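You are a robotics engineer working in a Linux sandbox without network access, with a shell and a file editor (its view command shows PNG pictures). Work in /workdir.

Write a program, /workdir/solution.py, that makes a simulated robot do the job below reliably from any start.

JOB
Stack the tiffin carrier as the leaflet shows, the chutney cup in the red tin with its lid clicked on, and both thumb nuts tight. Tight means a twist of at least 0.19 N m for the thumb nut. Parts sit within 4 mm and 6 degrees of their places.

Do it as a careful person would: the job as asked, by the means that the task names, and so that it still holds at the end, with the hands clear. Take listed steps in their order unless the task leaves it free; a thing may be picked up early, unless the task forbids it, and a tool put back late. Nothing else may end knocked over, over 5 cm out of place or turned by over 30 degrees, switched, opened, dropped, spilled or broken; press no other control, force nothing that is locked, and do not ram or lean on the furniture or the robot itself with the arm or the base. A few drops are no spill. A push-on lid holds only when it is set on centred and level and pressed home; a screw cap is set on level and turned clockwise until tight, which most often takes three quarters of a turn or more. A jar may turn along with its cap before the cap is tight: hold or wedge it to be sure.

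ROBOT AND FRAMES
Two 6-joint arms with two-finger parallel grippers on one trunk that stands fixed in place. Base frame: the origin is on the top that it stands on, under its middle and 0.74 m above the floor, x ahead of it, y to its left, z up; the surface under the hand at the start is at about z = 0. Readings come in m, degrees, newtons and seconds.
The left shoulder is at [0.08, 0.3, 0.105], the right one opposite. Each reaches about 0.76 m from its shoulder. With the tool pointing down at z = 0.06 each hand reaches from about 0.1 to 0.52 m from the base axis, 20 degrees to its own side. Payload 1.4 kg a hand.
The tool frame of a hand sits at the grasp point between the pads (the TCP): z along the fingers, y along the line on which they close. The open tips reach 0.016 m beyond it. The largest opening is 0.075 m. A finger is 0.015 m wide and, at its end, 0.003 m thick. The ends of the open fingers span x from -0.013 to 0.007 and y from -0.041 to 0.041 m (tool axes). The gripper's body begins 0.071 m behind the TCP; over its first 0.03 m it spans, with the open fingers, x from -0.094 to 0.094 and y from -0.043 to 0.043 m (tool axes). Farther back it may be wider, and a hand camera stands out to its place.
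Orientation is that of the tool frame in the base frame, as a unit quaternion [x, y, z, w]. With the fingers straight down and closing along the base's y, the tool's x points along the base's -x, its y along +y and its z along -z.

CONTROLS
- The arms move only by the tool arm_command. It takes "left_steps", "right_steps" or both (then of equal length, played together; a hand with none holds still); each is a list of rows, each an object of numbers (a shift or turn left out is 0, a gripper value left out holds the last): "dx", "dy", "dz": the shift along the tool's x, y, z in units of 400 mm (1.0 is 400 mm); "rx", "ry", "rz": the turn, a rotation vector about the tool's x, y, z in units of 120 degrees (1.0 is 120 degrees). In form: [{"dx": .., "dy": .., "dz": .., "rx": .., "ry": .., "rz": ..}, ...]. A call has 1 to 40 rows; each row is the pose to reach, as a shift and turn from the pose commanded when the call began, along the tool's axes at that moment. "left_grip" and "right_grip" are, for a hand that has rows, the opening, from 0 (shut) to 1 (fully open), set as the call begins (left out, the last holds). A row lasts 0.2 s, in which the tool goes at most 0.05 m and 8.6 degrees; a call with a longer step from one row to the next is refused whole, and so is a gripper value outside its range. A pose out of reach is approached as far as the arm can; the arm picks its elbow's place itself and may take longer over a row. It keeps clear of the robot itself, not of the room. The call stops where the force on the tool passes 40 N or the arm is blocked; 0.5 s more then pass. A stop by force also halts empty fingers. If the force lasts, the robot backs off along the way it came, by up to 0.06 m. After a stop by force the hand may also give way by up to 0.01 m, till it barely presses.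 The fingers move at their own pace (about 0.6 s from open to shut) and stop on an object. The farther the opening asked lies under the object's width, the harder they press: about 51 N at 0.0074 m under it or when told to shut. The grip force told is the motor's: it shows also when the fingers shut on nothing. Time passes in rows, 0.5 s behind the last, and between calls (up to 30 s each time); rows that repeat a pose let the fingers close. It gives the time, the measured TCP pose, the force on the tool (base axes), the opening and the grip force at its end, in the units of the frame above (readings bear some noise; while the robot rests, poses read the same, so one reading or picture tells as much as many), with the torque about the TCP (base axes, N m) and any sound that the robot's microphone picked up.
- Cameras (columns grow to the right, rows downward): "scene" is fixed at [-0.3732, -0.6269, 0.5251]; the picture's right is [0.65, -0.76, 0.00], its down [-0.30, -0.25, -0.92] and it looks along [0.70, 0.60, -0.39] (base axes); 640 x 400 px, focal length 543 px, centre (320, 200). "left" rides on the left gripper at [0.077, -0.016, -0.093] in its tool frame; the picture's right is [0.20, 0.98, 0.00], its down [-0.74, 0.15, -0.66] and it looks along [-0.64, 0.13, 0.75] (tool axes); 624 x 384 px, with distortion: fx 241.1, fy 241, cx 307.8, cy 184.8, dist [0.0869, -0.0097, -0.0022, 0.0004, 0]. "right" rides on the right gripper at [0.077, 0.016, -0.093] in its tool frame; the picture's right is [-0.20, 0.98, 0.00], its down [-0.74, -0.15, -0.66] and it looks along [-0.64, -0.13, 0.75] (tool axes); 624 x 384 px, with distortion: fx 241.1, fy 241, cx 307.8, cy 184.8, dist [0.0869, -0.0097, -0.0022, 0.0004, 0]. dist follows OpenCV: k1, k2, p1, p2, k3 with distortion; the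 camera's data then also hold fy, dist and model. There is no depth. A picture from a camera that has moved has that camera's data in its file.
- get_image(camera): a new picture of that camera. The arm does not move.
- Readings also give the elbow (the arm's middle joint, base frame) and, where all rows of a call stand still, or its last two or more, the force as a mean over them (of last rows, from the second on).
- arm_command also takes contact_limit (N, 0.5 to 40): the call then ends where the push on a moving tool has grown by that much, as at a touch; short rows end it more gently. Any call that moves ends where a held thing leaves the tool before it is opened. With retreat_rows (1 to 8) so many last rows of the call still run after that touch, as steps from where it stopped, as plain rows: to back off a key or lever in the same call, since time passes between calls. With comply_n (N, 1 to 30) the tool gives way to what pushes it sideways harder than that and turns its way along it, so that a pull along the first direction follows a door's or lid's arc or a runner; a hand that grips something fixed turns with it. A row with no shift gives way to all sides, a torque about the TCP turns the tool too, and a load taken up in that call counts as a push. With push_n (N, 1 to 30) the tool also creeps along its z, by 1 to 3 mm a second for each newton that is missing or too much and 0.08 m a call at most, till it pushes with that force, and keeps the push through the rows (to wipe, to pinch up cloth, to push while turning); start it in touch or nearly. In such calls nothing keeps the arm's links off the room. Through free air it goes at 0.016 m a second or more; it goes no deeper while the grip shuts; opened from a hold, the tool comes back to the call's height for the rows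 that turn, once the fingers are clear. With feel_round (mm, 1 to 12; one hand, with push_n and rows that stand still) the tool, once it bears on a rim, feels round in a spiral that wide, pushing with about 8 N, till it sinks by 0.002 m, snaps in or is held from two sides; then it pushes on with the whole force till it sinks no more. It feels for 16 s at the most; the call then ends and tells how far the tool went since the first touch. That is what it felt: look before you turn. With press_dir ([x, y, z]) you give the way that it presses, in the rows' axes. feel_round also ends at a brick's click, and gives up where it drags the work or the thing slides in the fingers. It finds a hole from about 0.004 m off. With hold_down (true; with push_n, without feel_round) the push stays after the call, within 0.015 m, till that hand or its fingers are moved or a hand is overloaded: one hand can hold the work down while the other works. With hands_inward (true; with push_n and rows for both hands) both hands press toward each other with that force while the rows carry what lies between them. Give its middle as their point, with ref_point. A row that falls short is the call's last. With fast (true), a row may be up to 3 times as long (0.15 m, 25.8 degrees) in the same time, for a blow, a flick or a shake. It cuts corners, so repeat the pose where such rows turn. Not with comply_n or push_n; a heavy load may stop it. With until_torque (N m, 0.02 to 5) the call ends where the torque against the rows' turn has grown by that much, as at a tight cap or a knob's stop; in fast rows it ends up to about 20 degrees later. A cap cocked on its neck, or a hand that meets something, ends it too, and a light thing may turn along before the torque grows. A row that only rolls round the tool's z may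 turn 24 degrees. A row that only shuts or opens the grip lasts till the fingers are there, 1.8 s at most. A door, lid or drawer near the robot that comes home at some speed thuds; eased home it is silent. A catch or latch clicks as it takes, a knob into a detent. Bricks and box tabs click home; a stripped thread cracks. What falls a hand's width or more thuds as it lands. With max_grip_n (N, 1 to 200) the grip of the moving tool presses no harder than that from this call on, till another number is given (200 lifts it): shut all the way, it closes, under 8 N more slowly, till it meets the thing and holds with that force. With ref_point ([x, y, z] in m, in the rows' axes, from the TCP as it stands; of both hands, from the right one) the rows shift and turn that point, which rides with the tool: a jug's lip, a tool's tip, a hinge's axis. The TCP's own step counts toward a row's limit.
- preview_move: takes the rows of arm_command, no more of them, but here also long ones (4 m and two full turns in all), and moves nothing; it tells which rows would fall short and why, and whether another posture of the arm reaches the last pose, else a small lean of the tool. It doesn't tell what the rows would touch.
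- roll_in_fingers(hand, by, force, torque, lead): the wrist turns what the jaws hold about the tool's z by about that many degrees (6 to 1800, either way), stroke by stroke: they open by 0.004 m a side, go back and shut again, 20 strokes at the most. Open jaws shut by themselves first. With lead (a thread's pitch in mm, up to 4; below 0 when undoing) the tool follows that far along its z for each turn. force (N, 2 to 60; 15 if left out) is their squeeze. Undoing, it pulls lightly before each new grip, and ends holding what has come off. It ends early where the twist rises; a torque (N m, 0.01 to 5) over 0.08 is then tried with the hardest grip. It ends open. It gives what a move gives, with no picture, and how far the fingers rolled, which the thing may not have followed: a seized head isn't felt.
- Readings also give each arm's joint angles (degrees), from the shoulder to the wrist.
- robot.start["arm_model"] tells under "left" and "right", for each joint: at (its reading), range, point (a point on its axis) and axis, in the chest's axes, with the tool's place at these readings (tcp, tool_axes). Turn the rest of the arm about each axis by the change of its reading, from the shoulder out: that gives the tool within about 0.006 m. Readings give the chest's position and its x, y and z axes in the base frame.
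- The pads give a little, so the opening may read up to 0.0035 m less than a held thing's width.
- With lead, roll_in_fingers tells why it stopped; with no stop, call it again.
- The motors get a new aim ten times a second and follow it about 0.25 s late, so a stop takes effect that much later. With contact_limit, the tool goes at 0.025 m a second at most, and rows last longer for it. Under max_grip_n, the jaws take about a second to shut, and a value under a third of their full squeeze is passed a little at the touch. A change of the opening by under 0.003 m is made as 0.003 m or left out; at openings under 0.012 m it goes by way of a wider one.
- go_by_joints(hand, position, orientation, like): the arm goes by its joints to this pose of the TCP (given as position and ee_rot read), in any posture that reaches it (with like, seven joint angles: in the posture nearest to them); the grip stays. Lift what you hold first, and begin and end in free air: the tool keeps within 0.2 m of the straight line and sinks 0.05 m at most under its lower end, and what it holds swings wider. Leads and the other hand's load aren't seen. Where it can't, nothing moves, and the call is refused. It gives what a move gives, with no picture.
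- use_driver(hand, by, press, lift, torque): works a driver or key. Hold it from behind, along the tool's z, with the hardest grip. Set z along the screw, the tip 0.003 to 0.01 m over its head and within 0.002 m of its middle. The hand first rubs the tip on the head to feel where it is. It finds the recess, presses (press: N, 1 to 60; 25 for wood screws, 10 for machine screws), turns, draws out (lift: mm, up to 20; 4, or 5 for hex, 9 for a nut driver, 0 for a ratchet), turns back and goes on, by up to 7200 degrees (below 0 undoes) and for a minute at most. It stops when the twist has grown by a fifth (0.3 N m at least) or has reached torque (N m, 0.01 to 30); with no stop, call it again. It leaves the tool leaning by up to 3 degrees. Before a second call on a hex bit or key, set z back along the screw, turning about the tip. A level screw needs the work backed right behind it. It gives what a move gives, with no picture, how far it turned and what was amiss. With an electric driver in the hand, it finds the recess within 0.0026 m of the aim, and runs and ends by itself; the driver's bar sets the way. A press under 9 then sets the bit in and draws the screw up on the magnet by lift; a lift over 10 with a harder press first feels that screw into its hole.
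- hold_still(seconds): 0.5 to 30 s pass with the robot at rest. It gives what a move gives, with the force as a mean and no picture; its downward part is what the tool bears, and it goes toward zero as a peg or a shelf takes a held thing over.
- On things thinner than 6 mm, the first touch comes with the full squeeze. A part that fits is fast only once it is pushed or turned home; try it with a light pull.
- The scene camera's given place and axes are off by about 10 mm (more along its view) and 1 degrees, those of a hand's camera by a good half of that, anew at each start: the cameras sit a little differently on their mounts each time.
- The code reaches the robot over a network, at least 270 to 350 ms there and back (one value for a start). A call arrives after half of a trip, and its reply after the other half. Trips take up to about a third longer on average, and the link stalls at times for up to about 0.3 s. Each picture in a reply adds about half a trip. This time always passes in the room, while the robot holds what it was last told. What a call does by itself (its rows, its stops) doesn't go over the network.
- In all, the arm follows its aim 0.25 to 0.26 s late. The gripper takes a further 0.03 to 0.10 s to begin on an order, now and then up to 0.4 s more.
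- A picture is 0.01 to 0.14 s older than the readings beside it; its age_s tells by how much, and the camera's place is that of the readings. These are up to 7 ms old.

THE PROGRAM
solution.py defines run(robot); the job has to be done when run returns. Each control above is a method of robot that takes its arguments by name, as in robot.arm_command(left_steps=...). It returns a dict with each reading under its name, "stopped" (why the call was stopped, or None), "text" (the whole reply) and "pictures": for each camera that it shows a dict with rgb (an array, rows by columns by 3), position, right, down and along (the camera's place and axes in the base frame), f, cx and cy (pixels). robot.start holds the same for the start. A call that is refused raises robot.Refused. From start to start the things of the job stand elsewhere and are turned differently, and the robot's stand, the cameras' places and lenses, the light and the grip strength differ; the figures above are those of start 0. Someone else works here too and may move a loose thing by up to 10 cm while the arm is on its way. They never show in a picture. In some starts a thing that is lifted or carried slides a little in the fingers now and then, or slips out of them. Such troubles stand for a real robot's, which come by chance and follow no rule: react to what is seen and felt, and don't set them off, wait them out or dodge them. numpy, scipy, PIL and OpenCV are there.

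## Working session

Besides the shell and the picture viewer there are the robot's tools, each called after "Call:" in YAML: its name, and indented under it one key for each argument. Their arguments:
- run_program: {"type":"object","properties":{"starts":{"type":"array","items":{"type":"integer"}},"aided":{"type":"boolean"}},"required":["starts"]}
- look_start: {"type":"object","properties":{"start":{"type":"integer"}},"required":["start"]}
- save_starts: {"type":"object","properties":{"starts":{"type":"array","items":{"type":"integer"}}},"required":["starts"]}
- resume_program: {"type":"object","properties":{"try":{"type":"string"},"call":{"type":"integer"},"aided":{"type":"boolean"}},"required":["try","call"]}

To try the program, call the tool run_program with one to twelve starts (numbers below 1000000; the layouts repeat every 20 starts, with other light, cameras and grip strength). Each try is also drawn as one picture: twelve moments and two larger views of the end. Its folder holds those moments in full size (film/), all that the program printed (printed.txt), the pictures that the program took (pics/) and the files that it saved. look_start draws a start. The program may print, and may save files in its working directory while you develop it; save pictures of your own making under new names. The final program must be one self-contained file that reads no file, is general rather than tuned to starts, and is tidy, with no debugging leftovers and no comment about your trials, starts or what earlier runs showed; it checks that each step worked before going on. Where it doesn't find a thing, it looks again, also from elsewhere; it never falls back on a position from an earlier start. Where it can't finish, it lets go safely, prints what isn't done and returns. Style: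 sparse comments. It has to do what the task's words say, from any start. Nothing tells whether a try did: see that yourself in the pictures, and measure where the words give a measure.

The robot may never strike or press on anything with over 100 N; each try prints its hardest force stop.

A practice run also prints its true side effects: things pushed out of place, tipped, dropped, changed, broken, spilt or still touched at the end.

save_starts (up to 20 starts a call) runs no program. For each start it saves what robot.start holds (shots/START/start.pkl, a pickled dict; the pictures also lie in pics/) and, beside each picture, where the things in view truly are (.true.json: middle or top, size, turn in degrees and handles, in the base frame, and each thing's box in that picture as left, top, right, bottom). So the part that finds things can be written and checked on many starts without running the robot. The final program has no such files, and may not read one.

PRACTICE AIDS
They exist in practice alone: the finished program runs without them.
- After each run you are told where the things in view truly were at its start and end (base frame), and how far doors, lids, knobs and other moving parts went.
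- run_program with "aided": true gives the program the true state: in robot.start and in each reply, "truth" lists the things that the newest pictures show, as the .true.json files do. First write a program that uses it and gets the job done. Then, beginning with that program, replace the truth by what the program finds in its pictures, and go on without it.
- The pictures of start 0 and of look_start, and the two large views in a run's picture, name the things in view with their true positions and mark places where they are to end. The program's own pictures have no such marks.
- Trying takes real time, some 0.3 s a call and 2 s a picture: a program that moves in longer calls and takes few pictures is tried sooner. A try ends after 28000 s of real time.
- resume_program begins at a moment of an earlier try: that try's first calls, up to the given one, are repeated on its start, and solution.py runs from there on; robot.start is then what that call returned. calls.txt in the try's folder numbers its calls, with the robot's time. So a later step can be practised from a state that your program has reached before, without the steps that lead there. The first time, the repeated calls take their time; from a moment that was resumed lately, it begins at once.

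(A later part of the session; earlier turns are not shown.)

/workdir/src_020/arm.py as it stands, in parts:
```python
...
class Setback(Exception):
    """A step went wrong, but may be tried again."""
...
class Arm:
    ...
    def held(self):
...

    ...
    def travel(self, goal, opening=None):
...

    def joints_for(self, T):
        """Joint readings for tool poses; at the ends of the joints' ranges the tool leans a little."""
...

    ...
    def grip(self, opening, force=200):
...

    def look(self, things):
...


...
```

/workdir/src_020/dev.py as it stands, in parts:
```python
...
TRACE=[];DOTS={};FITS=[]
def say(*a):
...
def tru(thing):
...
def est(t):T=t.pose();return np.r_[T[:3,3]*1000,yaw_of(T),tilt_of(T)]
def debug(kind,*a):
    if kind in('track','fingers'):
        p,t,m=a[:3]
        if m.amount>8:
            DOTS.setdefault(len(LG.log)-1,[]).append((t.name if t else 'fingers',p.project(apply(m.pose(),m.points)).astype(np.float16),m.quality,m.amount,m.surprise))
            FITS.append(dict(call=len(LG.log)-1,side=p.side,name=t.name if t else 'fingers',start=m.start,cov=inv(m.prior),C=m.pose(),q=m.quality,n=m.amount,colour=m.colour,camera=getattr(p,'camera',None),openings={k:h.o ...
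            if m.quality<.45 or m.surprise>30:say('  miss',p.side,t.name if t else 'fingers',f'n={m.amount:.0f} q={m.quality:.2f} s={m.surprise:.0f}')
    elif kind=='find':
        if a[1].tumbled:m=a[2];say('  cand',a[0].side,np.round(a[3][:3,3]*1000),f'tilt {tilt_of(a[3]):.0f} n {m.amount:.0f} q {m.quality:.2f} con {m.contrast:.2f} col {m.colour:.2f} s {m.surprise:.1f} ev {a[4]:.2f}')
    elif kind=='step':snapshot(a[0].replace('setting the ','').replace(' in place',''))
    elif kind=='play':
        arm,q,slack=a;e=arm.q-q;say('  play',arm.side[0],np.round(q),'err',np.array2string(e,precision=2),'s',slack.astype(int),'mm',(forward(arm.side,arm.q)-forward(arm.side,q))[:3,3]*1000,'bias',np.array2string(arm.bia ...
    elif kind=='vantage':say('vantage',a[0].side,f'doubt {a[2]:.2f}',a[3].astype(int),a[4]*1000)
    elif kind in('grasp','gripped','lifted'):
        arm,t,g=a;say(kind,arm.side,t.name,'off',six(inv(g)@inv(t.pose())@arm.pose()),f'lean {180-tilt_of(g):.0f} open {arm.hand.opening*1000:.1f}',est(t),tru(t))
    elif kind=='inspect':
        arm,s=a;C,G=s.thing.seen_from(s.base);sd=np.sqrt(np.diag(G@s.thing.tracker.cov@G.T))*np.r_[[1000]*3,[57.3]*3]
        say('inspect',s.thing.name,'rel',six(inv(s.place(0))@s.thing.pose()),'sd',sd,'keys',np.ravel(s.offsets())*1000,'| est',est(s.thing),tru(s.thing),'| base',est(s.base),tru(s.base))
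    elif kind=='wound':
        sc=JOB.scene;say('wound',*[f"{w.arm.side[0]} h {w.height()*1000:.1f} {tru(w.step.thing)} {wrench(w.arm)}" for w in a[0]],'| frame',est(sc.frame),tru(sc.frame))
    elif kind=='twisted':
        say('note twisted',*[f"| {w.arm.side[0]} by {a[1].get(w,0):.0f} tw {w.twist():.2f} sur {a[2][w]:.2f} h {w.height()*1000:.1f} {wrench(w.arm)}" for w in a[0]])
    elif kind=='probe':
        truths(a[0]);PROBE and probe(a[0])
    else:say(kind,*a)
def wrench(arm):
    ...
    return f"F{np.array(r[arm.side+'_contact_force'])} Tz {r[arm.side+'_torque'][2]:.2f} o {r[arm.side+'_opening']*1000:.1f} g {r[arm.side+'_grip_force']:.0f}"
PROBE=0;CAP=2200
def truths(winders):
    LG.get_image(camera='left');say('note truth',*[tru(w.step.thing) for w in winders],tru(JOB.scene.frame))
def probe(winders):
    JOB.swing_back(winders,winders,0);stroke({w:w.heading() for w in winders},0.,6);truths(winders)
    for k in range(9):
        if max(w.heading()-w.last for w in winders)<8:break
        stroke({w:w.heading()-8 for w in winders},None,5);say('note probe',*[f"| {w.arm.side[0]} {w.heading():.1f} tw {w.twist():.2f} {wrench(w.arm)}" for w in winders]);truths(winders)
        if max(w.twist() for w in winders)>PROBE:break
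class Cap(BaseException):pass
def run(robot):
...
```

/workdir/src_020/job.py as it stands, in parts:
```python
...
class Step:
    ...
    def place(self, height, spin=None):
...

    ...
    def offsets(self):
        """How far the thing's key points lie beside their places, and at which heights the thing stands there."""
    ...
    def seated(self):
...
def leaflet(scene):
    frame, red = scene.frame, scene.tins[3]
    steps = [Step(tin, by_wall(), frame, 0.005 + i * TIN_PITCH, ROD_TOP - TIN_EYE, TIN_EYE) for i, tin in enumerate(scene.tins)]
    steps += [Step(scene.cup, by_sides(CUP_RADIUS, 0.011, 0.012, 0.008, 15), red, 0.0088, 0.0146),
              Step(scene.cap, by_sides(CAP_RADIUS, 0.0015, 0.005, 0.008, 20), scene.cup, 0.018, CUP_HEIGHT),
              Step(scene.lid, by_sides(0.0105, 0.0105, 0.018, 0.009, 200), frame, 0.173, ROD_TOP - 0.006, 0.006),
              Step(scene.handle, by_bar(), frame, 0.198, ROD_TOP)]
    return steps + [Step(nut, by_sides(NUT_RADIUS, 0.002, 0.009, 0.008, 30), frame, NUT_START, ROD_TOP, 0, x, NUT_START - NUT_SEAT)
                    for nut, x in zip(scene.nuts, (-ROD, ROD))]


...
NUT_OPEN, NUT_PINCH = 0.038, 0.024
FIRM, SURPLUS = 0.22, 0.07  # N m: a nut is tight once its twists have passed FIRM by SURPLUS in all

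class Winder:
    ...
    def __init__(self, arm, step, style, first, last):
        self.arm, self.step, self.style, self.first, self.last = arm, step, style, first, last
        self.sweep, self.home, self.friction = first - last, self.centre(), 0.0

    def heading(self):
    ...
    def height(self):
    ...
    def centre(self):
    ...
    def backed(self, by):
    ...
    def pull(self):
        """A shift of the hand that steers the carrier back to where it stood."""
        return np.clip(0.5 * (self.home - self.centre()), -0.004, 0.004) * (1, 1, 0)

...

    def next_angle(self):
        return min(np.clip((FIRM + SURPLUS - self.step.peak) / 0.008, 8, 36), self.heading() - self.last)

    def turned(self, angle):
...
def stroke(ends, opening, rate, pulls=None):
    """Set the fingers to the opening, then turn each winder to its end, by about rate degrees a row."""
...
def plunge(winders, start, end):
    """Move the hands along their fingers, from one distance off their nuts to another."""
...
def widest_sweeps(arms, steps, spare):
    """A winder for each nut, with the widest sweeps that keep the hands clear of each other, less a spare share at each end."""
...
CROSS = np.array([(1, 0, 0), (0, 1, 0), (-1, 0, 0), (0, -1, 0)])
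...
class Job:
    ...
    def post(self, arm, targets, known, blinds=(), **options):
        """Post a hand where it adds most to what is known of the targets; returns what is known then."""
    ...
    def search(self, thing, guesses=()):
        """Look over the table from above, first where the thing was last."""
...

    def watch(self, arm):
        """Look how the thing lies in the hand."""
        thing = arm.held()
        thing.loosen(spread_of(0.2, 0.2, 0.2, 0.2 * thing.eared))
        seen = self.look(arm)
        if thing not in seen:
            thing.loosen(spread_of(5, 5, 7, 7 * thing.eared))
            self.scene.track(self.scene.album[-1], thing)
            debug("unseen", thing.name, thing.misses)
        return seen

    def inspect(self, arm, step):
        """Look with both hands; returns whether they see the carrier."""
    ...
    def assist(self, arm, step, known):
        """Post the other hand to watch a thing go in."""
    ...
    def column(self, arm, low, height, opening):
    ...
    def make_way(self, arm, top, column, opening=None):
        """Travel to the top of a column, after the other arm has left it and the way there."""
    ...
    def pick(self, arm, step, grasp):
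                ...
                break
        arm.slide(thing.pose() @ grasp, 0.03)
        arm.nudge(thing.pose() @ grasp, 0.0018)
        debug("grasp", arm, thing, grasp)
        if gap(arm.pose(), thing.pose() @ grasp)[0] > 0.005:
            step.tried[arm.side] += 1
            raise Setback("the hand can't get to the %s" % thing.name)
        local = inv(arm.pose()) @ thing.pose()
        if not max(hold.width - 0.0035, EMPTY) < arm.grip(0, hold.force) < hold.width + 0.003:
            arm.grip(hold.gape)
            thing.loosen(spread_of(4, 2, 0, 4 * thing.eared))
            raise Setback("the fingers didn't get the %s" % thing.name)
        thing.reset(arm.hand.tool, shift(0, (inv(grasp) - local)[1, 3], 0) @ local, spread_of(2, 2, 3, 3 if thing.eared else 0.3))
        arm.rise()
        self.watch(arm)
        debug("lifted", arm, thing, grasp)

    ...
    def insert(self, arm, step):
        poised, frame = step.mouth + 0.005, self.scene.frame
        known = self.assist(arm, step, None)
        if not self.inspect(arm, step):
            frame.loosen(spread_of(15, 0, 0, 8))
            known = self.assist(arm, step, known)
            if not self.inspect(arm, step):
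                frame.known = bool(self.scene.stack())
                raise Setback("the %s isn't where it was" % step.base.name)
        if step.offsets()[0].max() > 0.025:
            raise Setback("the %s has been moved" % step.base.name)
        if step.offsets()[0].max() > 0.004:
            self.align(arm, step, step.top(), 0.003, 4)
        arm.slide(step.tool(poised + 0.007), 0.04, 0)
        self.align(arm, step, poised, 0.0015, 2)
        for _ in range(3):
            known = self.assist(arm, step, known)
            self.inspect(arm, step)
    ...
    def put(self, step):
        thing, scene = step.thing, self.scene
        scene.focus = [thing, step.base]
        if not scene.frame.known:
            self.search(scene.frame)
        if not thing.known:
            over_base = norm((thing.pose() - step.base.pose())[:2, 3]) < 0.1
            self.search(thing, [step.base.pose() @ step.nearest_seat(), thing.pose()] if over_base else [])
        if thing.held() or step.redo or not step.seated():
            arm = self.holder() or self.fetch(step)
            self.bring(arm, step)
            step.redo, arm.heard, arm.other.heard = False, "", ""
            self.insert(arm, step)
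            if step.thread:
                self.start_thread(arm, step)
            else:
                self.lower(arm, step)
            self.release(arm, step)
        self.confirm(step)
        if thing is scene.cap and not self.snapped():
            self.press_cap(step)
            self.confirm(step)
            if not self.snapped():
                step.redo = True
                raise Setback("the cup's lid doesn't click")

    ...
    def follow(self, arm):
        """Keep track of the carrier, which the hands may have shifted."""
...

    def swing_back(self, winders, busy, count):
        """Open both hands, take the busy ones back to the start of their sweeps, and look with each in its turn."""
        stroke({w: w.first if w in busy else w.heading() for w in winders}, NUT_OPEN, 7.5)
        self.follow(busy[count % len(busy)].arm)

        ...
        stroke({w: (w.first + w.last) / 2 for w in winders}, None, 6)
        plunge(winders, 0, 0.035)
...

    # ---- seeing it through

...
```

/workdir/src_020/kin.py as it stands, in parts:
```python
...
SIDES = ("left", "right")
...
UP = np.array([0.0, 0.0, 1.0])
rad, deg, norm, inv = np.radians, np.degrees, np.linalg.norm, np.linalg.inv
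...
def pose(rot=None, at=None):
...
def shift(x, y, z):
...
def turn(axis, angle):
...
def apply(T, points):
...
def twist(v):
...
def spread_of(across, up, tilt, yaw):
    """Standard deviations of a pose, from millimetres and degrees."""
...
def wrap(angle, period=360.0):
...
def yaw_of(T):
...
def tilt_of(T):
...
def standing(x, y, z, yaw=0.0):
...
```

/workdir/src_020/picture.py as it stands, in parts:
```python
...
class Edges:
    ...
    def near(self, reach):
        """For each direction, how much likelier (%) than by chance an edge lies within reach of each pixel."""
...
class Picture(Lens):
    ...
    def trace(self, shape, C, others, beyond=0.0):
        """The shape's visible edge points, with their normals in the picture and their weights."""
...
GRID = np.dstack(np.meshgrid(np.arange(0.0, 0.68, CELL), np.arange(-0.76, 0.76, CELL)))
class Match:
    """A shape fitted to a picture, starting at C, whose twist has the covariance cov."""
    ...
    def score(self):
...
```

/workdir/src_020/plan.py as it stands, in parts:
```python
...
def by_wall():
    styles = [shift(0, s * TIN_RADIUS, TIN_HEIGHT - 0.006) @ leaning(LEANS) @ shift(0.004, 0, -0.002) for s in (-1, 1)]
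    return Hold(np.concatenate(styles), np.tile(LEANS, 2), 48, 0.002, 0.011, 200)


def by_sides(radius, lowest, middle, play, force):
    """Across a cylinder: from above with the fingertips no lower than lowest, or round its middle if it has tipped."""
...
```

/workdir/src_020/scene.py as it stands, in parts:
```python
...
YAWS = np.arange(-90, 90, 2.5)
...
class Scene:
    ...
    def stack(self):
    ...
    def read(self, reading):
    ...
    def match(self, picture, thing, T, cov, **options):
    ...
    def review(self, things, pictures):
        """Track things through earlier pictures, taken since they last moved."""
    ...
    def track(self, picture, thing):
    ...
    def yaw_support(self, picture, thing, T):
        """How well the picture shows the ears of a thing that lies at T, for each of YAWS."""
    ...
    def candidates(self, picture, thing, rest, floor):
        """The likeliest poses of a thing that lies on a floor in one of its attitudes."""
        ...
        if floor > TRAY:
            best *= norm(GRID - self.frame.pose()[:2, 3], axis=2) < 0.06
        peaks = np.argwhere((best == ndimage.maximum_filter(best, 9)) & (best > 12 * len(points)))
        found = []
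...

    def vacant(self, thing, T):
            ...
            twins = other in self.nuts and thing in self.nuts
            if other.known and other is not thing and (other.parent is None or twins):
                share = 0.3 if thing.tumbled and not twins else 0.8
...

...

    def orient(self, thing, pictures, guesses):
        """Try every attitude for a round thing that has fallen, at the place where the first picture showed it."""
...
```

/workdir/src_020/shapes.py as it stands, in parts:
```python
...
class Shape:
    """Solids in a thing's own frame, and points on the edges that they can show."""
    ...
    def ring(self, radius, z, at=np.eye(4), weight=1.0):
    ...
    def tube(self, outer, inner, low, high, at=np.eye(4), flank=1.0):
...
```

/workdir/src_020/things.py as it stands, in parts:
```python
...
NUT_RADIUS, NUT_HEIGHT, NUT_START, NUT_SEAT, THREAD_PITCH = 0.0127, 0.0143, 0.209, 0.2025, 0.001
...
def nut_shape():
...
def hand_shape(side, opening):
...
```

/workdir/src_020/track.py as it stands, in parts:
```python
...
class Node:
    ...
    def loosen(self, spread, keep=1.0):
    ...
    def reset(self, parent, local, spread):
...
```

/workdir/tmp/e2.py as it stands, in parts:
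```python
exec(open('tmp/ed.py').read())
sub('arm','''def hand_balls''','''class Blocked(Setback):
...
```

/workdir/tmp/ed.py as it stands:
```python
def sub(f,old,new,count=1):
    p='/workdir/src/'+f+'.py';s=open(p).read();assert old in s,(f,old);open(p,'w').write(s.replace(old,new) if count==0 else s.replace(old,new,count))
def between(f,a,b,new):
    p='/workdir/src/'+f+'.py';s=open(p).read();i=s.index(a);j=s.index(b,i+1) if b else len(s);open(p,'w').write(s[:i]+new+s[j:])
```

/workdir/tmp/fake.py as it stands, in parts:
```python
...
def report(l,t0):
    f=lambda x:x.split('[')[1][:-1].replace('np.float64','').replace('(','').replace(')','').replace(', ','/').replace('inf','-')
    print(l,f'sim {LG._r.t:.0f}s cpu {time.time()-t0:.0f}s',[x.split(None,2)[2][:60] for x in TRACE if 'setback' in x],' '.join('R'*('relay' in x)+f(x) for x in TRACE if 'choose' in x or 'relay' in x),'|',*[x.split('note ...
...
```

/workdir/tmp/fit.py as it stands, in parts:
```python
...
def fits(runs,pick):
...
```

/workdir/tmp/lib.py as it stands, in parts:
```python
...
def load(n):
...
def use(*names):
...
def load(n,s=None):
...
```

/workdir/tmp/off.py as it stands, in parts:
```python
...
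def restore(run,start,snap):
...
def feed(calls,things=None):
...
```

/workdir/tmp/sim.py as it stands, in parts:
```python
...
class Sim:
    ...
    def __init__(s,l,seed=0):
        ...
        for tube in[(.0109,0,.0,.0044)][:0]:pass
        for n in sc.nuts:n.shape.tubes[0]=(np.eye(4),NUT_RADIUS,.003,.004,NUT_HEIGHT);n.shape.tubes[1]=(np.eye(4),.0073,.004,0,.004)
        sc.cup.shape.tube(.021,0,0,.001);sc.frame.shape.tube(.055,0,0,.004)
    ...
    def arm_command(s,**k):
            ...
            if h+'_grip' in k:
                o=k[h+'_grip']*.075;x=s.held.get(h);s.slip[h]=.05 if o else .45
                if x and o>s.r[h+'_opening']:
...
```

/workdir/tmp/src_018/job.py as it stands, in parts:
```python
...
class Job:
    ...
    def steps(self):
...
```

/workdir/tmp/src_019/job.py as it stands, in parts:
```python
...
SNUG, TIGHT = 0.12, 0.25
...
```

```bash
cd /workdir && cat > tmp/e1.py <<'EOF'
exec(open('tmp/ed.py').read())
sub('job','FIRM, SURPLUS = 0.22, 0.07  # N m: a nut is tight once its twists have passed FIRM by SURPLUS in all',
 'SNUG, FIRM, SURPLUS = 0.1, 0.22, 0.07  # N m: a nut is tight once its twists have passed FIRM by SURPLUS in all')
sub('job','first - last, self.centre(), 0.0','first - last, self.centre(), 0.09')
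sub('job','-0.004, 0.004) * (1, 1, 0)','-0.005, 0.005) * (1, 1, 0)')
sub('job','''    def next_angle(self):
''','''    def seize(self, force):
        if abs(self.arm.grip(0, force) - 2 * NUT_RADIUS) > 0.003:
            raise Setback("the fingers didn't get the nut")

    def next_angle(self):
''')
between('job','    def swing_back(self','    # ---- seeing it through','''    def swing_back(self, winders, count):
        """Take the hands back to the start of their sweeps with open fingers, and look with each in its turn."""
        stroke({w: w.first for w in winders}, NUT_OPEN, 7.5)
        self.follow(winders[count % len(winders)].arm)

    def shift_grip(self, winder, heading):
        winder.arm.grip(NUT_OPEN)
        self.follow(winder.arm)
        stroke({winder: heading}, None, 7.5)

    def run_down(self, winders):
        """Spin both nuts down to the handle with a light pinch."""
        for count in range(int(1.5 * 360 * winders[0].step.thread / THREAD_PITCH / winders[0].sweep)):
            high = [w for w in winders if w.height() > NUT_SEAT - 0.0002 and w.step.peak < SNUG]
            if not high:
                return
            self.swing_back(high, count)
            stroke({w: w.last for w in high}, NUT_PINCH, 6, {w: w.pull() - 0.0015 * UP * (count < 2) for w in high})
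            for winder in high:
                winder.turned(0.95 * winder.sweep)
                winder.step.peak = winder.twist() * (winder.height() < NUT_SEAT + 0.001)
            debug("wound", winders)
        if max(w.height() for w in winders) > NUT_SEAT + 0.003:
            raise Setback("a nut doesn't go down")

    def gauge_friction(self, winders):
        """Note what torque each arm reads as it turns with open fingers."""
        for winder in winders:
            winder.arm.grip(NUT_OPEN)
        self.swing_back(winders, 1)
        readings = []
        for share in (0.3, 0.6, 0.9):
            stroke({w: w.first - share * w.sweep for w in winders}, None, 6)
            readings.append([w.twist() + w.friction for w in winders])
        debug("note friction", np.round(readings, 2).T.tolist())
        for winder, friction in zip(winders, np.mean(readings, 0)):
            winder.friction = max(friction, 0.07)

    def tighten(self, winder, helper):
        """Turn a nut bit by bit until it is tight, while the helper steadies the carrier by the other; returns how far that took."""
        helper.seize(8)
        surplus = went = 0.0
        for _ in range(int(1800 / winder.sweep)):
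            if winder.heading() < winder.last + min(winder.sweep / 2, 30):
                self.shift_grip(winder, winder.first)
            winder.seize(200)
            for _ in range(int(winder.sweep / 6)):
                angle = winder.next_angle()
                if angle < 6:
                    break
                stroke({winder: winder.heading() - angle}, None, 5)
                winder.turned(0.9 * angle)
                winder.step.peak = max(winder.step.peak, winder.twist())
                surplus, went = surplus + max(winder.twist() - FIRM, 0), went + angle
                debug("twisted", winder, helper, angle, surplus)
                if surplus >= SURPLUS:
                    return went
        raise Setback("a nut doesn't get tight")

    def fasten(self, steps):
        if self.attempt:
            self.regain()
        for step in steps:
            self.put(step)
        self.scene.focus = []
        first, second = winders = widest_sweeps(self.arms, steps, min(self.attempt, 3) / 10)
        debug("note sweeps", [(w.step.x, round(w.first), round(w.last), round(180 - tilt_of(w.style))) for w in winders])
        self.make_way(first.arm, first.backed(0.035), self.column(first.arm, first.backed(0.035), 0, NUT_OPEN), NUT_OPEN)
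        second.arm.travel(second.arm.joints_for(second.backed(0.035)), NUT_OPEN)
        for start, end in ((0.035, 0.018), (0.018, 0)):
            for arm in self.arms:
                self.follow(arm)
            plunge(winders, start, end)
        self.run_down(winders)
        self.gauge_friction(winders)
        turns = []
        while len(turns) < 4 or max(turns[-2:]) > 60:
            if len(turns) > 9:
                raise Setback("the nuts keep giving")
            turns.append(self.tighten(first, second))
            first, second = second, first
            debug("probe", winders)
        for winder in winders:
            winder.arm.grip(NUT_OPEN)
        for arm in self.arms:
            self.follow(arm)
        stroke({w: (w.first + w.last) / 2 for w in winders}, None, 6)
        plunge(winders, 0, 0.035)
        for arm in self.arms:
            self.follow(arm)
        debug("wound", winders)
        if not all(step.seated() for step in self.steps[-4:]) or max(w.height() for w in winders) > NUT_SEAT + 0.0025:
            raise Setback("the nuts aren't down on the handle")

''')
sub('job','''    def watch(self, arm):
''','''    def regain(self):
        """Find the carrier again after it may have been pushed."""
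        scene = self.scene
        if not scene.stack():
            return self.search(scene.frame)
        top, known = scene.stack()[:5][-1], 0.0
        for arm in 2 * [arm for arm in self.arms if not arm.held()]:
            known = self.post(arm, apply(top.pose(), 0.09 * CROSS + top.mark * UP), known, steep=0.8)
            scene.frame.loosen(spread_of(4, 0, 0, 4))
            if top in self.look(arm, [top]) or scene.relocate(scene.album[-1], top):
                debug("refound", top.name, est(top), tru(top))
                return
        raise Setback("the carrier is out of sight")

    def watch(self, arm):
''')
sub('job','''                frame.known = bool(self.scene.stack())
                raise Setback("the %s isn't where it was" % step.base.name)
''','''                self.regain()
                raise Setback("the %s isn't where it was" % step.base.name)
''')
sub('job','''        if not scene.stack():
            return self.search(scene.frame)
''','''        if not scene.stack():
            scene.frame.known = False
            return self.search(scene.frame)
''')
sub('job','''        if not scene.frame.known:
            self.search(scene.frame)
''','''        if not scene.frame.known:
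            self.search(scene.frame)
''')
sub('job','by_sides(NUT_RADIUS, 0.002, 0.009, 0.008, 30)','by_sides(NUT_RADIUS, 0.002, 0.009, 0.008, 200)')
sub('job','< hold.width + 0.003:','< hold.width + 0.002:')
sub('plan','48, 0.002, 0.011, 200)','48, 0.003, 0.0105, 200)')
sub('scene','''            best *= norm(GRID - self.frame.pose()[:2, 3], axis=2) < 0.06
''','''            best *= norm(GRID - self.frame.pose()[:2, 3], axis=2) < (0.13 if thing.eared else 0.06)
''')
sub('scene','''other is not thing and (other.parent is None or twins):''','''other not in (thing, thing.parent) and (other.parent is None or twins):''')
sub('scene','''    def orient(self, thing''','''    def relocate(self, picture, top):
        """Find the carrier by the thing on top of its stack."""
        before, yaw = self.frame.local, yaw_of(top.pose())
        for T in self.candidates(picture, top, np.eye(4), top.pose()[2, 3]):
            T = T @ turn("z", yaw + wrap(YAWS[self.yaw_support(picture, top, T).argmax()] - yaw, 180))
            self.frame.reset(None, standing(*T[:2, 3], before[2, 3], yaw_of(T @ inv(top.local))), spread_of(5, 0.3, 0.4, 5))
            if self.track(picture, top):
                return True
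        self.frame.local = before
        return False

    def orient(self, thing''')
between('dev',"    elif kind=='twisted':","    else:say(kind,*a)",'''    elif kind=='twisted':
        w,h=a[:2];say('note twisted',f"{w.arm.side[0]} by {a[2]:.0f} at {w.heading():.0f} tw {w.twist():.2f} sur {a[3]:.2f} h {w.height()*1000:.1f} {wrench(w.arm)} | helper {wrench(h.arm)}")
    elif kind=='probe':truths(a[0])
''')
between('dev','def probe(winders)','class Cap','')
sub('dev','PROBE=0;CAP=2200','CAP=2300')
EOF
python tmp/e1.py && cat > tmp/t11.py <<'EOF'
# nut shape variants on the rod / lying upright: fit quality and z against the old shape
exec(open('tmp/lib.py').read());use('kin','shapes','things','picture')
def mk(zs,w,zb,rb):
    s=Shape();s.tube(NUT_RADIUS,0,zs,NUT_HEIGHT);s.ring(NUT_RADIUS,NUT_HEIGHT);s.ring(NUT_RADIUS,zs,weight=w);s.ring(.003,NUT_HEIGHT);s.tube(rb,0,0,zs,flank=0);s.ring(rb,0,weight=.6)
    if zb:s.ring(rb,zb,weight=.6)
    s.ring(.004,0,weight=.6);return s
for run,start in((20,0),(20,3)):
  L=load(run,start);F=pickle.load(open(f'runs/0{run}_start{start}/fits.pkl','rb'))
  end={0:735,3:632}[start]
  F=[f for f in F if 'nut' in f['name'] and f['n']>25 and f['q']>.5 and f['call']<end and L[f['call']][0]=='get_image'][::4]
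  D=[(f,Picture(dict(p,rgb=cv2.imdecode(p['rgb'],1)))) for f in F for p in L[f['call']][2]['pictures'].values()]
  cov=np.diag(spread_of(1,1,1.5,.5)**2)
  for name,s in(('old',nut_shape()),('4.5',mk(.0045,.6,.0027,.0078)),('4.9',mk(.0049,.6,.0027,.0078)),('4.9w1',mk(.0049,1,.0027,.0078)),('3.5',mk(.0035,.6,0,.0078))):
    M=[Match(p,s,f['C'],cov,[(hand_shape(k,f['openings'][k]),T) for k,T in f['others'] if k in SIDES],hops=2) for f,p in D]
    print(start,name,len(M),'q',np.round(np.mean([m.quality for m in M]),3),'dz',np.round(np.mean([m.twist[2] for m in M])*1000,2),'n',round(np.mean([m.amount for m in M])))
EOF
export OMP_NUM_THREADS=1; python tmp/t11.py
```

```text
0 old 36 q 0.709 dz 0.02 n 42
0 4.5 36 q 0.68 dz 0.0 n 46
0 4.9 36 q 0.661 dz -0.02 n 46
0 4.9w1 36 q 0.644 dz -0.02 n 51
0 3.5 36 q 0.684 dz 0.02 n 43
3 old 18 q 0.676 dz 0.06 n 41
3 4.5 18 q 0.647 dz -0.0 n 44
3 4.9 18 q 0.612 dz -0.06 n 45
3 4.9w1 18 q 0.604 dz -0.09 n 51
3 3.5 18 q 0.651 dz 0.08 n 42
```

```bash
cd /workdir && cat > tmp/t12.py <<'EOF'
exec(open('tmp/lib.py').read());use('kin','shapes','things','picture')
L=load(20,5);F=pickle.load(open('runs/020_start5/fits.pkl','rb'));flip=shift(0,0,.00915)@turn('x',180)@shift(0,0,-.00915)
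print([l[:150] for l in open('runs/020_start5/trace.txt') if 'refound' in l and 'nut' in l])
def data(calls,flipped):
    D=[]
    for c in calls:
        f=[f for f in F if f['call']==c and 'nut' in f['name'] and f['n']>20]
        if f and L[c][0]=='get_image':
            p=next(iter(L[c][2]['pictures'].values()));f=max(f,key=lambda f:f['n']);D.append((c,Picture(dict(p,rgb=cv2.imdecode(p['rgb'],1))),f['C']))
    return D
def mk(zs,w,rb,wb,foot,rc=.004):
    s=Shape();s.tube(NUT_RADIUS,0,zs,NUT_HEIGHT);s.ring(NUT_RADIUS,NUT_HEIGHT);s.ring(NUT_RADIUS,zs,weight=w);s.ring(.003,NUT_HEIGHT);s.tube(rb,0,0,zs,flank=0);s.ring(rb,0,weight=wb)
    if foot:s.ring(rb,.0027,weight=foot)
    s.ring(rc,0,weight=.6);return s
cov=np.diag(spread_of(3,4,5,.5)**2)
DN=data((88,90,92,96,98,212,214,216,220,238,240,242,246),1);UPR=data((47,49,51,55,57,142,144,146,150,152),0)
for name,s in(('old',nut_shape()),('4.0 r7.8',mk(.004,.6,.0078,1,0)),('4.4',mk(.0044,.8,.0078,1,0)),('4.4 foot',mk(.0044,.8,.0078,1,.4)),('4.9 foot',mk(.0049,1,.0078,1,.6))):
    for tag,D in(('down',DN),('up  ',UPR)):
        print(name,tag,[(c,round(Match(p,s,C@flip,cov,[],hops=3).score()-Match(p,s,C,cov,[],hops=3).score(),1)) for c,p,C in D])
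EOF
export OMP_NUM_THREADS=1; python tmp/t12.py | sed 's/np.float64//g'
```

```text
['  51  178.0 refound first thumb nut [222.9 104.5   5.1   0.    1.4] [222, 104, 4, 19, 153, 0]\n', '  72  241.8 refound first thumb nut [233.8  89.4  10.5 167.8  49. ] [234, 95, -3, 34, -32, 47]\n', '  92  300.8 refound first thumb nut [205.8 128.2   1.3  -0.1   2.4] [205, 129, 4, 19, -166, 180]\n', ' 116  388.1 refound second thumb nut [260. 116.   4.   0.   0.] [259, 116, 4, 19, -50, 0]\n', ' 119  397.5 refound first thumb nut [258.  119.2  19.8   0.2  38.1] [259, 116, 4, 19, -50, 0]\n', ' 124  423.9 refound first thumb nut [277.4 138.    3.4   0.    2.4] [275, 138, 4, 19, -74, 0]\n', ' 146  493.3 refound first thumb nut [223.6 139.3   6.1   0.    2. ] [223, 140, 4, 19, -79, 0]\n', ' 166  560.3 refound first thumb nut [225.  106.8  14.1 -41.9  87.8] [229, 112, 0, 34, 139, 90]\n', ' 197  650.6 refound second thumb nut [230.6  98.   16.4 130.   90.8] [236, 103, -1, 35, 131, 90]\n', ' 216  715.7 refound second thumb nut [196.2 140.8   1.   -0.1   2.1] [195, 140, 4, 19, -90, 180]\n', ' 242  803.7 refound second thumb nut [252.3 101.2   0.1   0.1   2.9] [252, 102, 4, 19, 178, 180]\n', ' 302 1010.8 refound second thumb nut [299.5  51.9  10.7  -0.    4.2] [298, 53, 14, 30, 37, 178]\n', ' 323 1094.5 refound second thumb nut [263.   52.6   9.2   0.1   2.6] [263, 51, 14, 29, -67, 178]\n', ' 345 1171.5 refound second thumb nut [279.3  48.6   9.3   0.1   3.9] [278, 49, 14, 30, 136, 178]\n', ' 417 1377.5 refound second thumb nut [258.6 105.4   5.1   0.    6.5] [253, 103, 11, 27, 35, 178]\n', ' 445 1477.2 refound second thumb nut [251.7  41.    9.8  -0.    1.7] [251, 40, 14, 30, -56, 178]\n', ' 505 1725.9 refound first thumb nut [253.2  80.5   8.7  -0.    2.7] [252, 79, 12, 28, 31, 178]']
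old down [(90, (-7.9)), (92, (-1.1)), (96, (0.3)), (98, (4.1)), (216, (-2.0)), (242, (-1.3))]
old up   [(47, (-7.9)), (49, (-12.0)), (51, (-13.9)), (55, (-9.6)), (142, (-11.0)), (144, (-9.5)), (146, (-4.9)), (150, (-7.0))]
4.0 r7.8 down [(90, (-7.4)), (92, (3.0)), (96, (3.5)), (98, (4.2)), (216, (1.9)), (242, (3.3))]
4.0 r7.8 up   [(47, (-10.8)), (49, (-15.0)), (51, (-13.5)), (55, (-12.5)), (142, (-13.8)), (144, (-10.2)), (146, (-5.4)), (150, (-9.0))]
4.4 down [(90, (-5.0)), (92, (6.2)), (96, (6.2)), (98, (4.6)), (216, (5.6)), (242, (8.7))]
4.4 up   [(47, (-10.4)), (49, (-13.7)), (51, (-10.2)), (55, (-14.0)), (142, (-11.4)), (144, (-7.3)), (146, (-5.5)), (150, (-11.4))]
4.4 foot down [(90, (-6.5)), (92, (8.5)), (96, (8.3)), (98, (6.2)), (216, (7.7)), (242, (11.3))]
4.4 foot up   [(47, (-11.8)), (49, (-15.3)), (51, (-11.9)), (55, (-15.8)), (142, (-12.9)), (144, (-8.6)), (146, (-6.8)), (150, (-12.9))]
4.9 foot down [(90, (-6.8)), (92, (13.1)), (96, (12.5)), (98, (7.2)), (216, (7.7)), (242, (12.2))]
4.9 foot up   [(47, (-11.4)), (49, (-14.9)), (51, (-9.9)), (55, (-13.0)), (142, (-11.4)), (144, (-7.1)), (146, (-6.7)), (150, (-15.0))]
```

```bash
cd /workdir && cat > tmp/e2.py <<'EOF'
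exec(open('tmp/ed.py').read())
between('things','    shape.tube(NUT_RADIUS, 0, 0.004, NUT_HEIGHT)','    shape.colour, shape.spots = "brass"','''    shape.tube(NUT_RADIUS, 0, 0.0044, NUT_HEIGHT)
    shape.ring(NUT_RADIUS, NUT_HEIGHT)
    shape.ring(NUT_RADIUS, 0.0044, weight=0.7)
    shape.ring(0.003, NUT_HEIGHT)
    shape.tube(0.0078, 0, 0, 0.0044, flank=0)
    shape.ring(0.0078, 0)
    shape.ring(0.004, 0, weight=0.6)
''')
EOF
python tmp/e2.py; sed -i 's/NUT_RADIUS,.003,.004,NUT_HEIGHT);n.shape.tubes\[1\]=(np.eye(4),.0073,.004,0,.004)/NUT_RADIUS,.003,.0044,NUT_HEIGHT);n.shape.tubes[1]=(np.eye(4),.0078,.004,0,.0044)/' tmp/sim.py
sed -i "s/s.slip\[h\]=.05 if o else .45/s.slip[h]=.05 if o or k['max_grip_n']<10 else .45/" tmp/sim.py
export OMP_NUM_THREADS=1; (timeout 550 python tmp/sim.py "0,8,11,[],1" > tmp/o1.txt 2>&1 &  timeout 550 python tmp/sim.py "3,7,11,[move('frame',.02,-.03,25,.05)],2" > tmp/o2.txt 2>&1; wait); cat tmp/o1.txt tmp/o2.txt; grep -E "twisted|SNAP|friction" runs/999_start1/trace.txt | cut -c1-100 | tail -30
```

```text
L0 8-11 sim 664s cpu 126s bump -5 nuts [np.float64(0.36), np.float64(0.33)] placed [1, 1]
  ! Unfinished("the handle can't be found") ['persist:731', 'put:581', 'search:245']
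L3 7-11 sim 481s cpu 125s bump 0 nuts [] placed [0, 0, 0] 
     SIM moved frame [376. -121. 0. -60. 0.] 
     setback the frame has been moved 
     SIM landed handle [376.2 -120.8 4. 98.9 0. ] 
     setback the handle isn't in its place
   8   13.6 SNAP first thumb nut
  38   79.0 SNAP second thumb nut
 215  523.2 note friction [[0.12, 0.12, 0.1], [0.13, 0.09, 0.06]]
 221  533.2 note twisted l by 32 at -72 tw -0.03 sur 0.00 h 202.2 F[-0.3  0.2 -0.5] Tz 0.08 o 25.9 g
 222  535.8 note twisted l by 23 at -95 tw -0.02 sur 0.00 h 202.1 F[-0.3  0.2 -0.5] Tz 0.09 o 25.9 g
 227  545.0 note twisted l by 32 at -72 tw 0.00 sur 0.00 h 202.1 F[-0.3  0.2 -0.5] Tz 0.12 o 25.9 g 
 228  547.6 note twisted l by 23 at -95 tw -0.00 sur 0.00 h 202.0 F[-0.3  0.2 -0.5] Tz 0.11 o 25.9 g
 233  556.8 note twisted l by 32 at -72 tw -0.01 sur 0.00 h 201.9 F[-0.3  0.2 -0.5] Tz 0.11 o 25.9 g
 234  559.4 note twisted l by 23 at -95 tw 0.04 sur 0.00 h 201.9 F[-0.3  0.2 -0.5] Tz 0.15 o 25.9 g 
 239  568.6 note twisted l by 31 at -71 tw -0.01 sur 0.00 h 201.8 F[-0.3  0.2 -0.5] Tz 0.10 o 25.9 g
 240  571.2 note twisted l by 24 at -95 tw 0.12 sur 0.00 h 201.8 F[-0.3  0.2 -0.5] Tz 0.23 o 25.9 g 
 245  580.0 note twisted l by 21 at -61 tw 0.16 sur 0.00 h 201.7 F[-0.3  0.2 -0.5] Tz 0.28 o 25.9 g 
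 246  582.4 note twisted l by 16 at -77 tw 0.25 sur 0.03 h 201.7 F[-0.3  0.2 -0.5] Tz 0.36 o 25.9 g 
 247  584.4 note twisted l by 8 at -85 tw 0.35 sur 0.16 h 201.6 F[-0.3  0.2 -0.5] Tz 0.46 o 25.9 g 2
 254  595.4 note twisted r by 33 at -308 tw -0.01 sur 0.00 h 202.1 F[ 0.4 -0.3  0.5] Tz 0.08 o 25.9 
 255  598.0 note twisted r by 22 at -330 tw -0.02 sur 0.00 h 202.0 F[ 0.4 -0.3  0.5] Tz 0.08 o 25.9 
 260  607.2 note twisted r by 33 at -308 tw 0.08 sur 0.00 h 201.9 F[ 0.4 -0.3  0.5] Tz 0.17 o 25.9 g
 261  609.8 note twisted r by 22 at -330 tw 0.18 sur 0.00 h 201.9 F[ 0.4 -0.3  0.5] Tz 0.27 o 25.9 g
 266  618.4 note twisted r by 14 at -289 tw 0.30 sur 0.08 h 201.8 F[ 0.4 -0.3  0.5] Tz 0.39 o 25.9 g
 273  628.4 note twisted l by 8 at -48 tw 0.37 sur 0.15 h 201.6 F[-0.3  0.2 -0.5] Tz 0.48 o 25.9 g 2
 277  633.4 note twisted r by 8 at -297 tw 0.25 sur 0.03 h 201.8 F[ 0.4 -0.3  0.5] Tz 0.35 o 25.9 g 
 278  635.4 note twisted r by 8 at -305 tw 0.31 sur 0.12 h 201.8 F[ 0.4 -0.3  0.5] Tz 0.40 o 25.9 g 
```

```bash
cd /workdir && grep -vE "play|vantage" runs/999_start2/trace.txt | sed -E 's/ +/ /g' | cut -c1-250 | sed -n 1,30p
```

```text
 8 13.6 SNAP handle
 8 13.6 choose handle [np.float64(inf), np.float64(1.32)]
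 13 27.8 grasp right handle off [ 0.2 0. -0. -0. 0. -0. ] lean 28 open 31.4 [ 301.7 -485.8 3.7 -79.7 0. ] [301, -486, 4, 0, -80, 0]
 16 31.0 lifted right handle off [ 0.3 0.1 -0.2 0.3 -0.1 -0.1] lean 28 open 13.9 [ 301.9 -485.9 62. -79.8 0.4] [302, -486, 62, 0, -80, 0]
 17 38.4 SIM moved frame [ 376. -121. 0. -60. 0.]
 20 49.4 miss right tiffin lid n=102 q=0.11 s=1
 21 49.4 miss left red tin n=36 q=0.42 s=9
 21 49.4 miss left tiffin lid n=134 q=0.28 s=3
 21 49.4 miss left frame n=63 q=0.24 s=2
 21 49.4 inspect handle rel [ 1. -2. 226.6 -0.4 -0.4 -0. ] sd [3.2 3.4 1.5 0.9 0.8 2.2] keys [ 2.2 2.3 226.1 227.1] | est [357.9 -89.8 226.6 95. 0.6] [359, -92, 226, 0, 95, 0] | base [356. -91. 0. -85. 0.] [376, -121, 0, 0, -60, 0]
 24 60.4 miss right red tin n=43 q=0.30 s=3
 25 60.4 miss left tiffin lid n=79 q=0.31 s=1
 25 60.4 miss left frame n=28 q=0.02 s=0
 25 60.4 jump left handle [ 6. -0.8 -3.7 0.1 1.2 -0.5] 0.65 0.59
 25 60.4 inspect handle rel [ 34.8 13.2 223.3 -0.4 1.1 -2.9] sd [2.5 1.4 1.4 1.1 0.7 1.5] keys [ 38.6 36. 224.5 222. ] | est [358.1 -86.1 223.4 94.1 1.1] [359, -92, 226, 0, 95, 0] | base [ 375.4 -118.5 0. -82.9 0.1] [376, -121, 0, 0, -60, 0]
 25 60.4 setback the frame has been moved
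 29 68.0 miss left red tin n=117 q=0.41 s=5
 29 68.0 miss left frame n=89 q=0.19 s=2
 29 68.0 inspect handle rel [ -1.6 -1.1 227.5 -0.8 0.5 -0.6] sd [1.5 1. 0.8 0.6 0.5 1.1] keys [ 1.7 2.4 228.1 226.9] | est [ 377.1 -120.5 227.5 97.5 0.9] [378, -124, 230, 0, 98, 1] | base [ 375.8 -118.5 0. -81.9 0.2] [376, -121, 0, 0, -60, 0]
 33 74.4 miss left red tin n=51 q=0.40 s=2
 33 74.4 miss left frame n=87 q=0.18 s=1
 33 74.4 inspect handle rel [ 0.1 -1.3 220.4 -0.6 -0.1 -0.1] sd [1.4 0.9 0.7 0.6 0.5 1. ] keys [ 1.2 1.5 220.4 220.5] | est [ 377. -119.1 220.4 98.2 0.7] [378, -122, 222, 0, 98, 2] | base [ 375.7 -118.8 0. -81.7 0.2] [376, -121, 0, 0, -60, 0]
 36 81.0 miss left tiffin lid n=95 q=0.43 s=1
 36 81.0 miss left frame n=123 q=0.30 s=3
 36 81.0 jump left handle [-1.6 -1. 1.1 0.5 -2.2 -0.3] 0.63 0.68
 36 81.0 inspect handle rel [ -1.5 -2.2 221.6 -0.1 -2.4 -0.7] sd [2.2 1.5 1.3 1.7 0.9 1.2] keys [ 2. 3.3 218.9 224.3] | est [ 378. -120.7 221.6 97.8 2.6] [378, -122, 222, 0, 98, 2] | base [ 375.9 -118.7 0. -81.5 0.2] [376, -121, 0, 0, -60, 0]
 39 86.8 miss left frame n=120 q=0.29 s=3
 39 86.8 inspect handle rel [ 0.1 0.5 218.9 -0.4 0.5 0.3] sd [1.1 0.9 0.7 0.8 0.6 0.9] keys [ 0.2 0.9 219.5 218.3] | est [ 374.5 -119.5 218.9 98.5 0.5] [376, -121, 219, 0, 99, 0] | base [ 375. -118.7 0. -81.8 0.2] [376, -121, 0, 0, -60, 0]
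 42 92.4 miss left frame n=119 q=0.29 s=3
 42 92.4 inspect handle rel [ -0. 0. 218.2 0.1 0. -0. ] sd [1. 0.9 0.6 0.7 0.5 0.9] keys [ 0. 0. 218.2 218.2] | est [ 374.9 -119.4 218.2 98.2 0.2] [376, -121, 219, 0, 99, 1] | base [ 374.9 -118.6 0. -81.8 0.2] [376, -121, 0, 0, -60, 0]
```

```bash
cd /workdir && cat > tmp/e3.py <<'EOF'
exec(open('tmp/ed.py').read())
between('scene','    def relocate(self','    def orient(self','''    def relocate(self, picture, top):
        """Find the carrier by the thing on top of its stack."""
        frame, spread, options = self.frame, spread_of(5, 1, 0.5, 5), []
        before, yaw = frame.local, yaw_of(top.pose())
        self.place(picture)
        for T in [top.pose()] + self.candidates(picture, top, np.eye(4), top.pose()[2, 3]):
            for change in (0, wrap(YAWS[self.yaw_support(picture, top, T).argmax()] - yaw, 180)):
                frame.local = standing(*T[:2, 3], before[2, 3], yaw_of(before) + change)
                options.append((self.match(picture, top, top.pose(), np.diag(spread ** 2)).score(), frame.local))
        score, best = max(options, key=lambda option: option[0])
        frame.reset(None, best if score > 5 else before, spread)
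        return score > 5 and self.track(picture, top)

''')
between('job','        top, known = scene.stack()[:5][-1], 0.0','                debug("refound", top','''        top, known = scene.stack()[-1], 0.0
        for arm in 2 * [arm for arm in self.arms if not arm.held()]:
            known = self.post(arm, apply(top.pose(), 0.09 * CROSS + top.mark * UP), known, steep=0.8)
            self.look(arm, [top])
            if scene.relocate(scene.album[-1], top):
''')
between('job','''        if not self.inspect(arm, step):
            frame.loosen(spread_of(15''','        if step.offsets()[0].max() > 0.004:','''        seen = self.inspect(arm, step)
        if not seen:
            frame.loosen(spread_of(15, 0, 0, 8))
            known = self.assist(arm, step, known)
            seen = self.inspect(arm, step)
        if not seen or step.offsets()[0].max() > 0.025:
            self.regain()
            raise Setback("the %s isn't where it was" % step.base.name)
''')
EOF
python tmp/e3.py; export OMP_NUM_THREADS=1; (timeout 550 python tmp/sim.py "3,7,8,[move('frame',.02,-.03,25,.05)],2" "0,2,3,[move('frame',-.05,.06,-20,.07)],3" > tmp/o1.txt 2>&1 &  timeout 550 python tmp/sim.py "1,8,9,[move('frame',.04,-.07,30,.12)],4" "5,0,1,[move('frame',.04,-.07,30,.09)],5" > tmp/o2.txt 2>&1; wait); cat tmp/o1.txt tmp/o2.txt
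cat > tmp/t13.py <<'EOF'
exec(open('tmp/off.py').read())
for run,start,snap,calls in((20,3,555,(684,686,687,695,697,699,700,701)),(20,0,612,(771,772,773,798,800,801,802))):
  for c in calls:
    restore(run,start,snap)
    if not L[c][2].get('pictures'):continue
    feed([c],[]);t0=time.time();ok=sc.relocate(sc.album[-1],sc.stack()[-1]);print(start,c,ok,est(sc.frame),tru(sc.frame),round(time.time()-t0,1))
EOF
python tmp/t13.py
```

```text
L3 7-8 sim 177s cpu 39s bump 0 nuts [] placed [1] 
     SIM moved frame [376. -121. 0. -60. 0.] 
     refound tiffin lid [374.9 -119.2 173. -60.3 0.3] [376, -121, 173, 0, -60, 0] 
     setback the frame isn't where it was 
     setback the handle can't be set in place as it is held 
     SIM landed handle [299.6 -490.9 4. 0.4 0. ]
  ! Unfinished("the yellow tin can't be found") ['persist:731', 'put:581', 'search:245']
L0 2-3 sim 452s cpu 97s bump 0 nuts [] placed [0] 
     SIM moved frame [328. 81. 0. 160. 0.] 
     refound blue tin [328.4 79.7 47.1 -167.6 0.3] [328, 81, 47, 0, 160, 0] 
     setback the frame isn't where it was 
     SIM landed yellow tin [327.5 78.8 4. 15.8 0. ] 
     setback the yellow tin isn't in its place
  ! Unfinished("the first thumb nut can't be found") ['persist:731', 'put:581', 'search:245']
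L1 8-9 sim 606s cpu 144s bump 0 nuts [] placed [0] 
     SIM moved frame [468. -140. 0. -152. 0.] 
     setback the carrier is out of sight 
     SIM landed first thumb nut [519. -113.6 4. -82.7 0. ] 
     setback the first thumb nut isn't in its place
L5 0-1 sim 235s cpu 47s bump 0 nuts [] placed [1] 
     SIM moved frame [326. -95. 0. 19. 0.] 
     refound frame [326. -94. 0. 7.5 0. ] [326, -95, 0, 0, 19, 0] 
     refound frame [326.9 -94. 0. 18.7 0.1] [326, -95, 0, 0, 19, 0] 
     setback the frame isn't where it was
3 687 False [359.3 -84.8   0.7 -86.4   0.6] [399, -102, 0, 213, -150, 0] 0.8
3 695 False [359.3 -84.8   0.7 -86.4   0.6] [399, -102, 0, 213, -150, 0] 0.8
3 697 False [359.3 -84.8   0.7 -86.4   0.6] [399, -102, 0, 213, -150, 0] 0.7
3 699 True [342.4 -44.8   0.5 -89.8   0.3] [399, -102, 0, 213, -150, 0] 0.8
3 701 True [364.6 -77.4   0.3 -91.7   0.5] [399, -102, 0, 213, -150, 0] 0.9
0 772 False [379.5  21.6   0.4  -0.9   0.8] [348, -12, 0, 213, 158, 0] 0.8
0 773 True [354.5 -11.3   0.  -21.4   0.2] [348, -12, 0, 213, 158, 0] 0.9
0 802 False [379.5  21.6   0.4  -0.9   0.8] [350, -15, 0, 213, 150, 0] 0.7
```

```bash
cd /workdir && cat > tmp/e4.py <<'EOF'
exec(open('tmp/ed.py').read())
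between('scene','    def relocate(self','    def orient(self','''    def relocate(self, pictures):
        """Find the carrier by the tin or the lid on top of its stack."""
        frame, top, spread, options = self.frame, self.stack()[:5][-1], spread_of(5, 1, 0.5, 4), []
        before, yaw, cov = frame.local, yaw_of(top.pose()), np.diag(spread ** 2)
        for picture in pictures:
            self.place(picture)
        for T in [top.pose()] + [T for p in pictures for T in self.candidates(p, top, np.eye(4), top.pose()[2, 3])]:
            frame.local, votes = standing(*T[:2, 3], before[2, 3], yaw_of(before)), 0
            for picture in pictures:
                T = picture.camera @ self.match(picture, top, top.pose(), cov, reach=4).pose()
                votes += sum(self.yaw_support(picture, thing, T @ inv(top.pose()) @ thing.pose()) for thing in [frame] + self.stack()[-2:])
            frame.local = frame.local @ turn("z", wrap(YAWS[votes.argmax()] - yaw, 180))
            options.append((sum(self.match(p, thing, thing.pose(), cov).score() for p in pictures for thing in self.stack()[-2:]), frame.local))
            debug("note relocate", est(frame), round(options[-1][0]))
        score, best = max(options, key=lambda option: option[0])
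        frame.reset(None, best if score > 15 else before, spread)
        return score > 15

''')
between('job','        top, known = scene.stack()[-1], 0.0','        raise Setback("the carrier is out of sight")','''        top, known = scene.stack()[:5][-1], 0.0
        for count, arm in enumerate(3 * [arm for arm in self.arms if not arm.held()]):
            known = self.post(arm, apply(top.pose(), 0.1 * CROSS + top.mark * UP), known, steep=0.7)
            self.look(arm, [top])
            if count and scene.relocate(scene.album[-2:]):
                debug("refound", top.name, est(top), tru(top))
                return scene.review(scene.near(), scene.album[-2:])
''')
EOF
python tmp/e4.py; export OMP_NUM_THREADS=1; (timeout 550 python tmp/sim.py "0,2,3,[move('frame',-.05,.06,-20,.07)],3" > tmp/o1.txt 2>&1 &  timeout 550 python tmp/sim.py "1,8,9,[move('frame',.04,-.07,30,.12)],4"  > tmp/o2.txt 2>&1; wait); cat tmp/o1.txt tmp/o2.txt; grep -h relocate runs/999_start[34]/trace.txt | head -20
cat > tmp/t13.py <<'EOF'
exec(open('tmp/off.py').read())
for run,start,snap,calls in((20,3,555,((695,697),(699,701),(703,705))),(20,0,612,((772,773),(798,800),(800,802)))):
  for c in calls:
    restore(run,start,snap);c=[k for k in c if L[k][2].get('pictures')]
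    if not c:continue
    feed(c,[]);t0=time.time();ok=sc.relocate(sc.album[-2:]);print(start,c,ok,est(sc.frame),tru(sc.frame),round(time.time()-t0,1),[x.split()[-1] for x in TRACE if 'relocate' in x])
EOF
python tmp/t13.py
```

```text
L0 2-3 sim 186s cpu 42s bump 0 nuts [] placed [1] 
     SIM moved frame [328. 81. 0. 160. 0.] 
     refound blue tin [328. 80. 47. 160. 0.] [328, 81, 47, 0, 160, 0] 
     setback the frame isn't where it was 
     setback the yellow tin can't be set in place as it is held 
     SIM landed yellow tin [302.1 -158.3 4. 0.2 0. ]
L1 8-9 sim 121s cpu 29s bump 0 nuts [0] placed [1] 
     SIM moved frame [468. -140. 0. -152. 0.] 
     refound tiffin lid [468.1 -142. 172.8 -150. 0.2] [468, -140, 173, 0, -152, 0] 
     setback the frame isn't where it was
  29   72.4 note relocate [ 348.6    1.9    0.  -125.     0. ] -162
  29   72.4 note relocate [328.  80.   0. 160.   0.] 87
  29   72.4 note relocate [304.  80.   0. 160.   0.] 28
  29   72.4 note relocate [ 272.   50.    0. -145.    0.] -125
  29   72.4 note relocate [432.   98.    0.  107.5   0. ] -131
  29   72.4 note relocate [328.  80.   0. 160.   0.] 88
  29   72.4 note relocate [304.  80.   0. 160.   0.] -18
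  29   72.4 note relocate [ 274.   52.    0. -145.    0.] -137
  29   72.4 note relocate [432.  98.   0. 110.   0.] -126
  29   70.6 note relocate [ 446.5 -112.2    0.  -172.5    0. ] -102
  29   70.6 note relocate [ 468. -142.    0. -150.    0.] 69
  29   70.6 note relocate [ 516. -158.    0. -105.    0.] -77
  29   70.6 note relocate [ 510.  -132.     0.  -177.5    0. ] -59
  29   70.6 note relocate [ 510. -142.    0. -170.    0.] -75
  29   70.6 note relocate [ 468. -142.    0. -150.    0.] 69
  29   70.6 note relocate [ 516.  -158.     0.   157.5    0. ] -46
  29   70.6 note relocate [ 510. -132.    0.  180.    0.] -56
  29   70.6 note relocate [ 436. -112.    0. -125.    0.] -114
3 [695, 697] True [ 400.  -100.     0.7 -149.6    0. ] [399, -102, 0, 213, -150, 0] 6.5 ['-47', '55', '0', '-63', '-88', '-49', '-22', '-45', '55']
3 [699, 701] False [359.3 -84.8   0.7 -86.4   0.6] [399, -102, 0, 213, -150, 0] 3.3 ['-7', '11', '-101', '-33', '-38']
0 [772, 773] True [352.  -10.    0.4 -24.2   0. ] [348, -12, 0, 213, 158, 0] 6.2 ['-62', '-90', '-54', '-56', '-72', '45', '-77', '-76', '-87']
0 [802] False [379.5  21.6   0.4  -0.9   0.8] [350, -15, 0, 213, 150, 0] 1.4 ['-1', '-43', '-45', '-6', '-4']
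```

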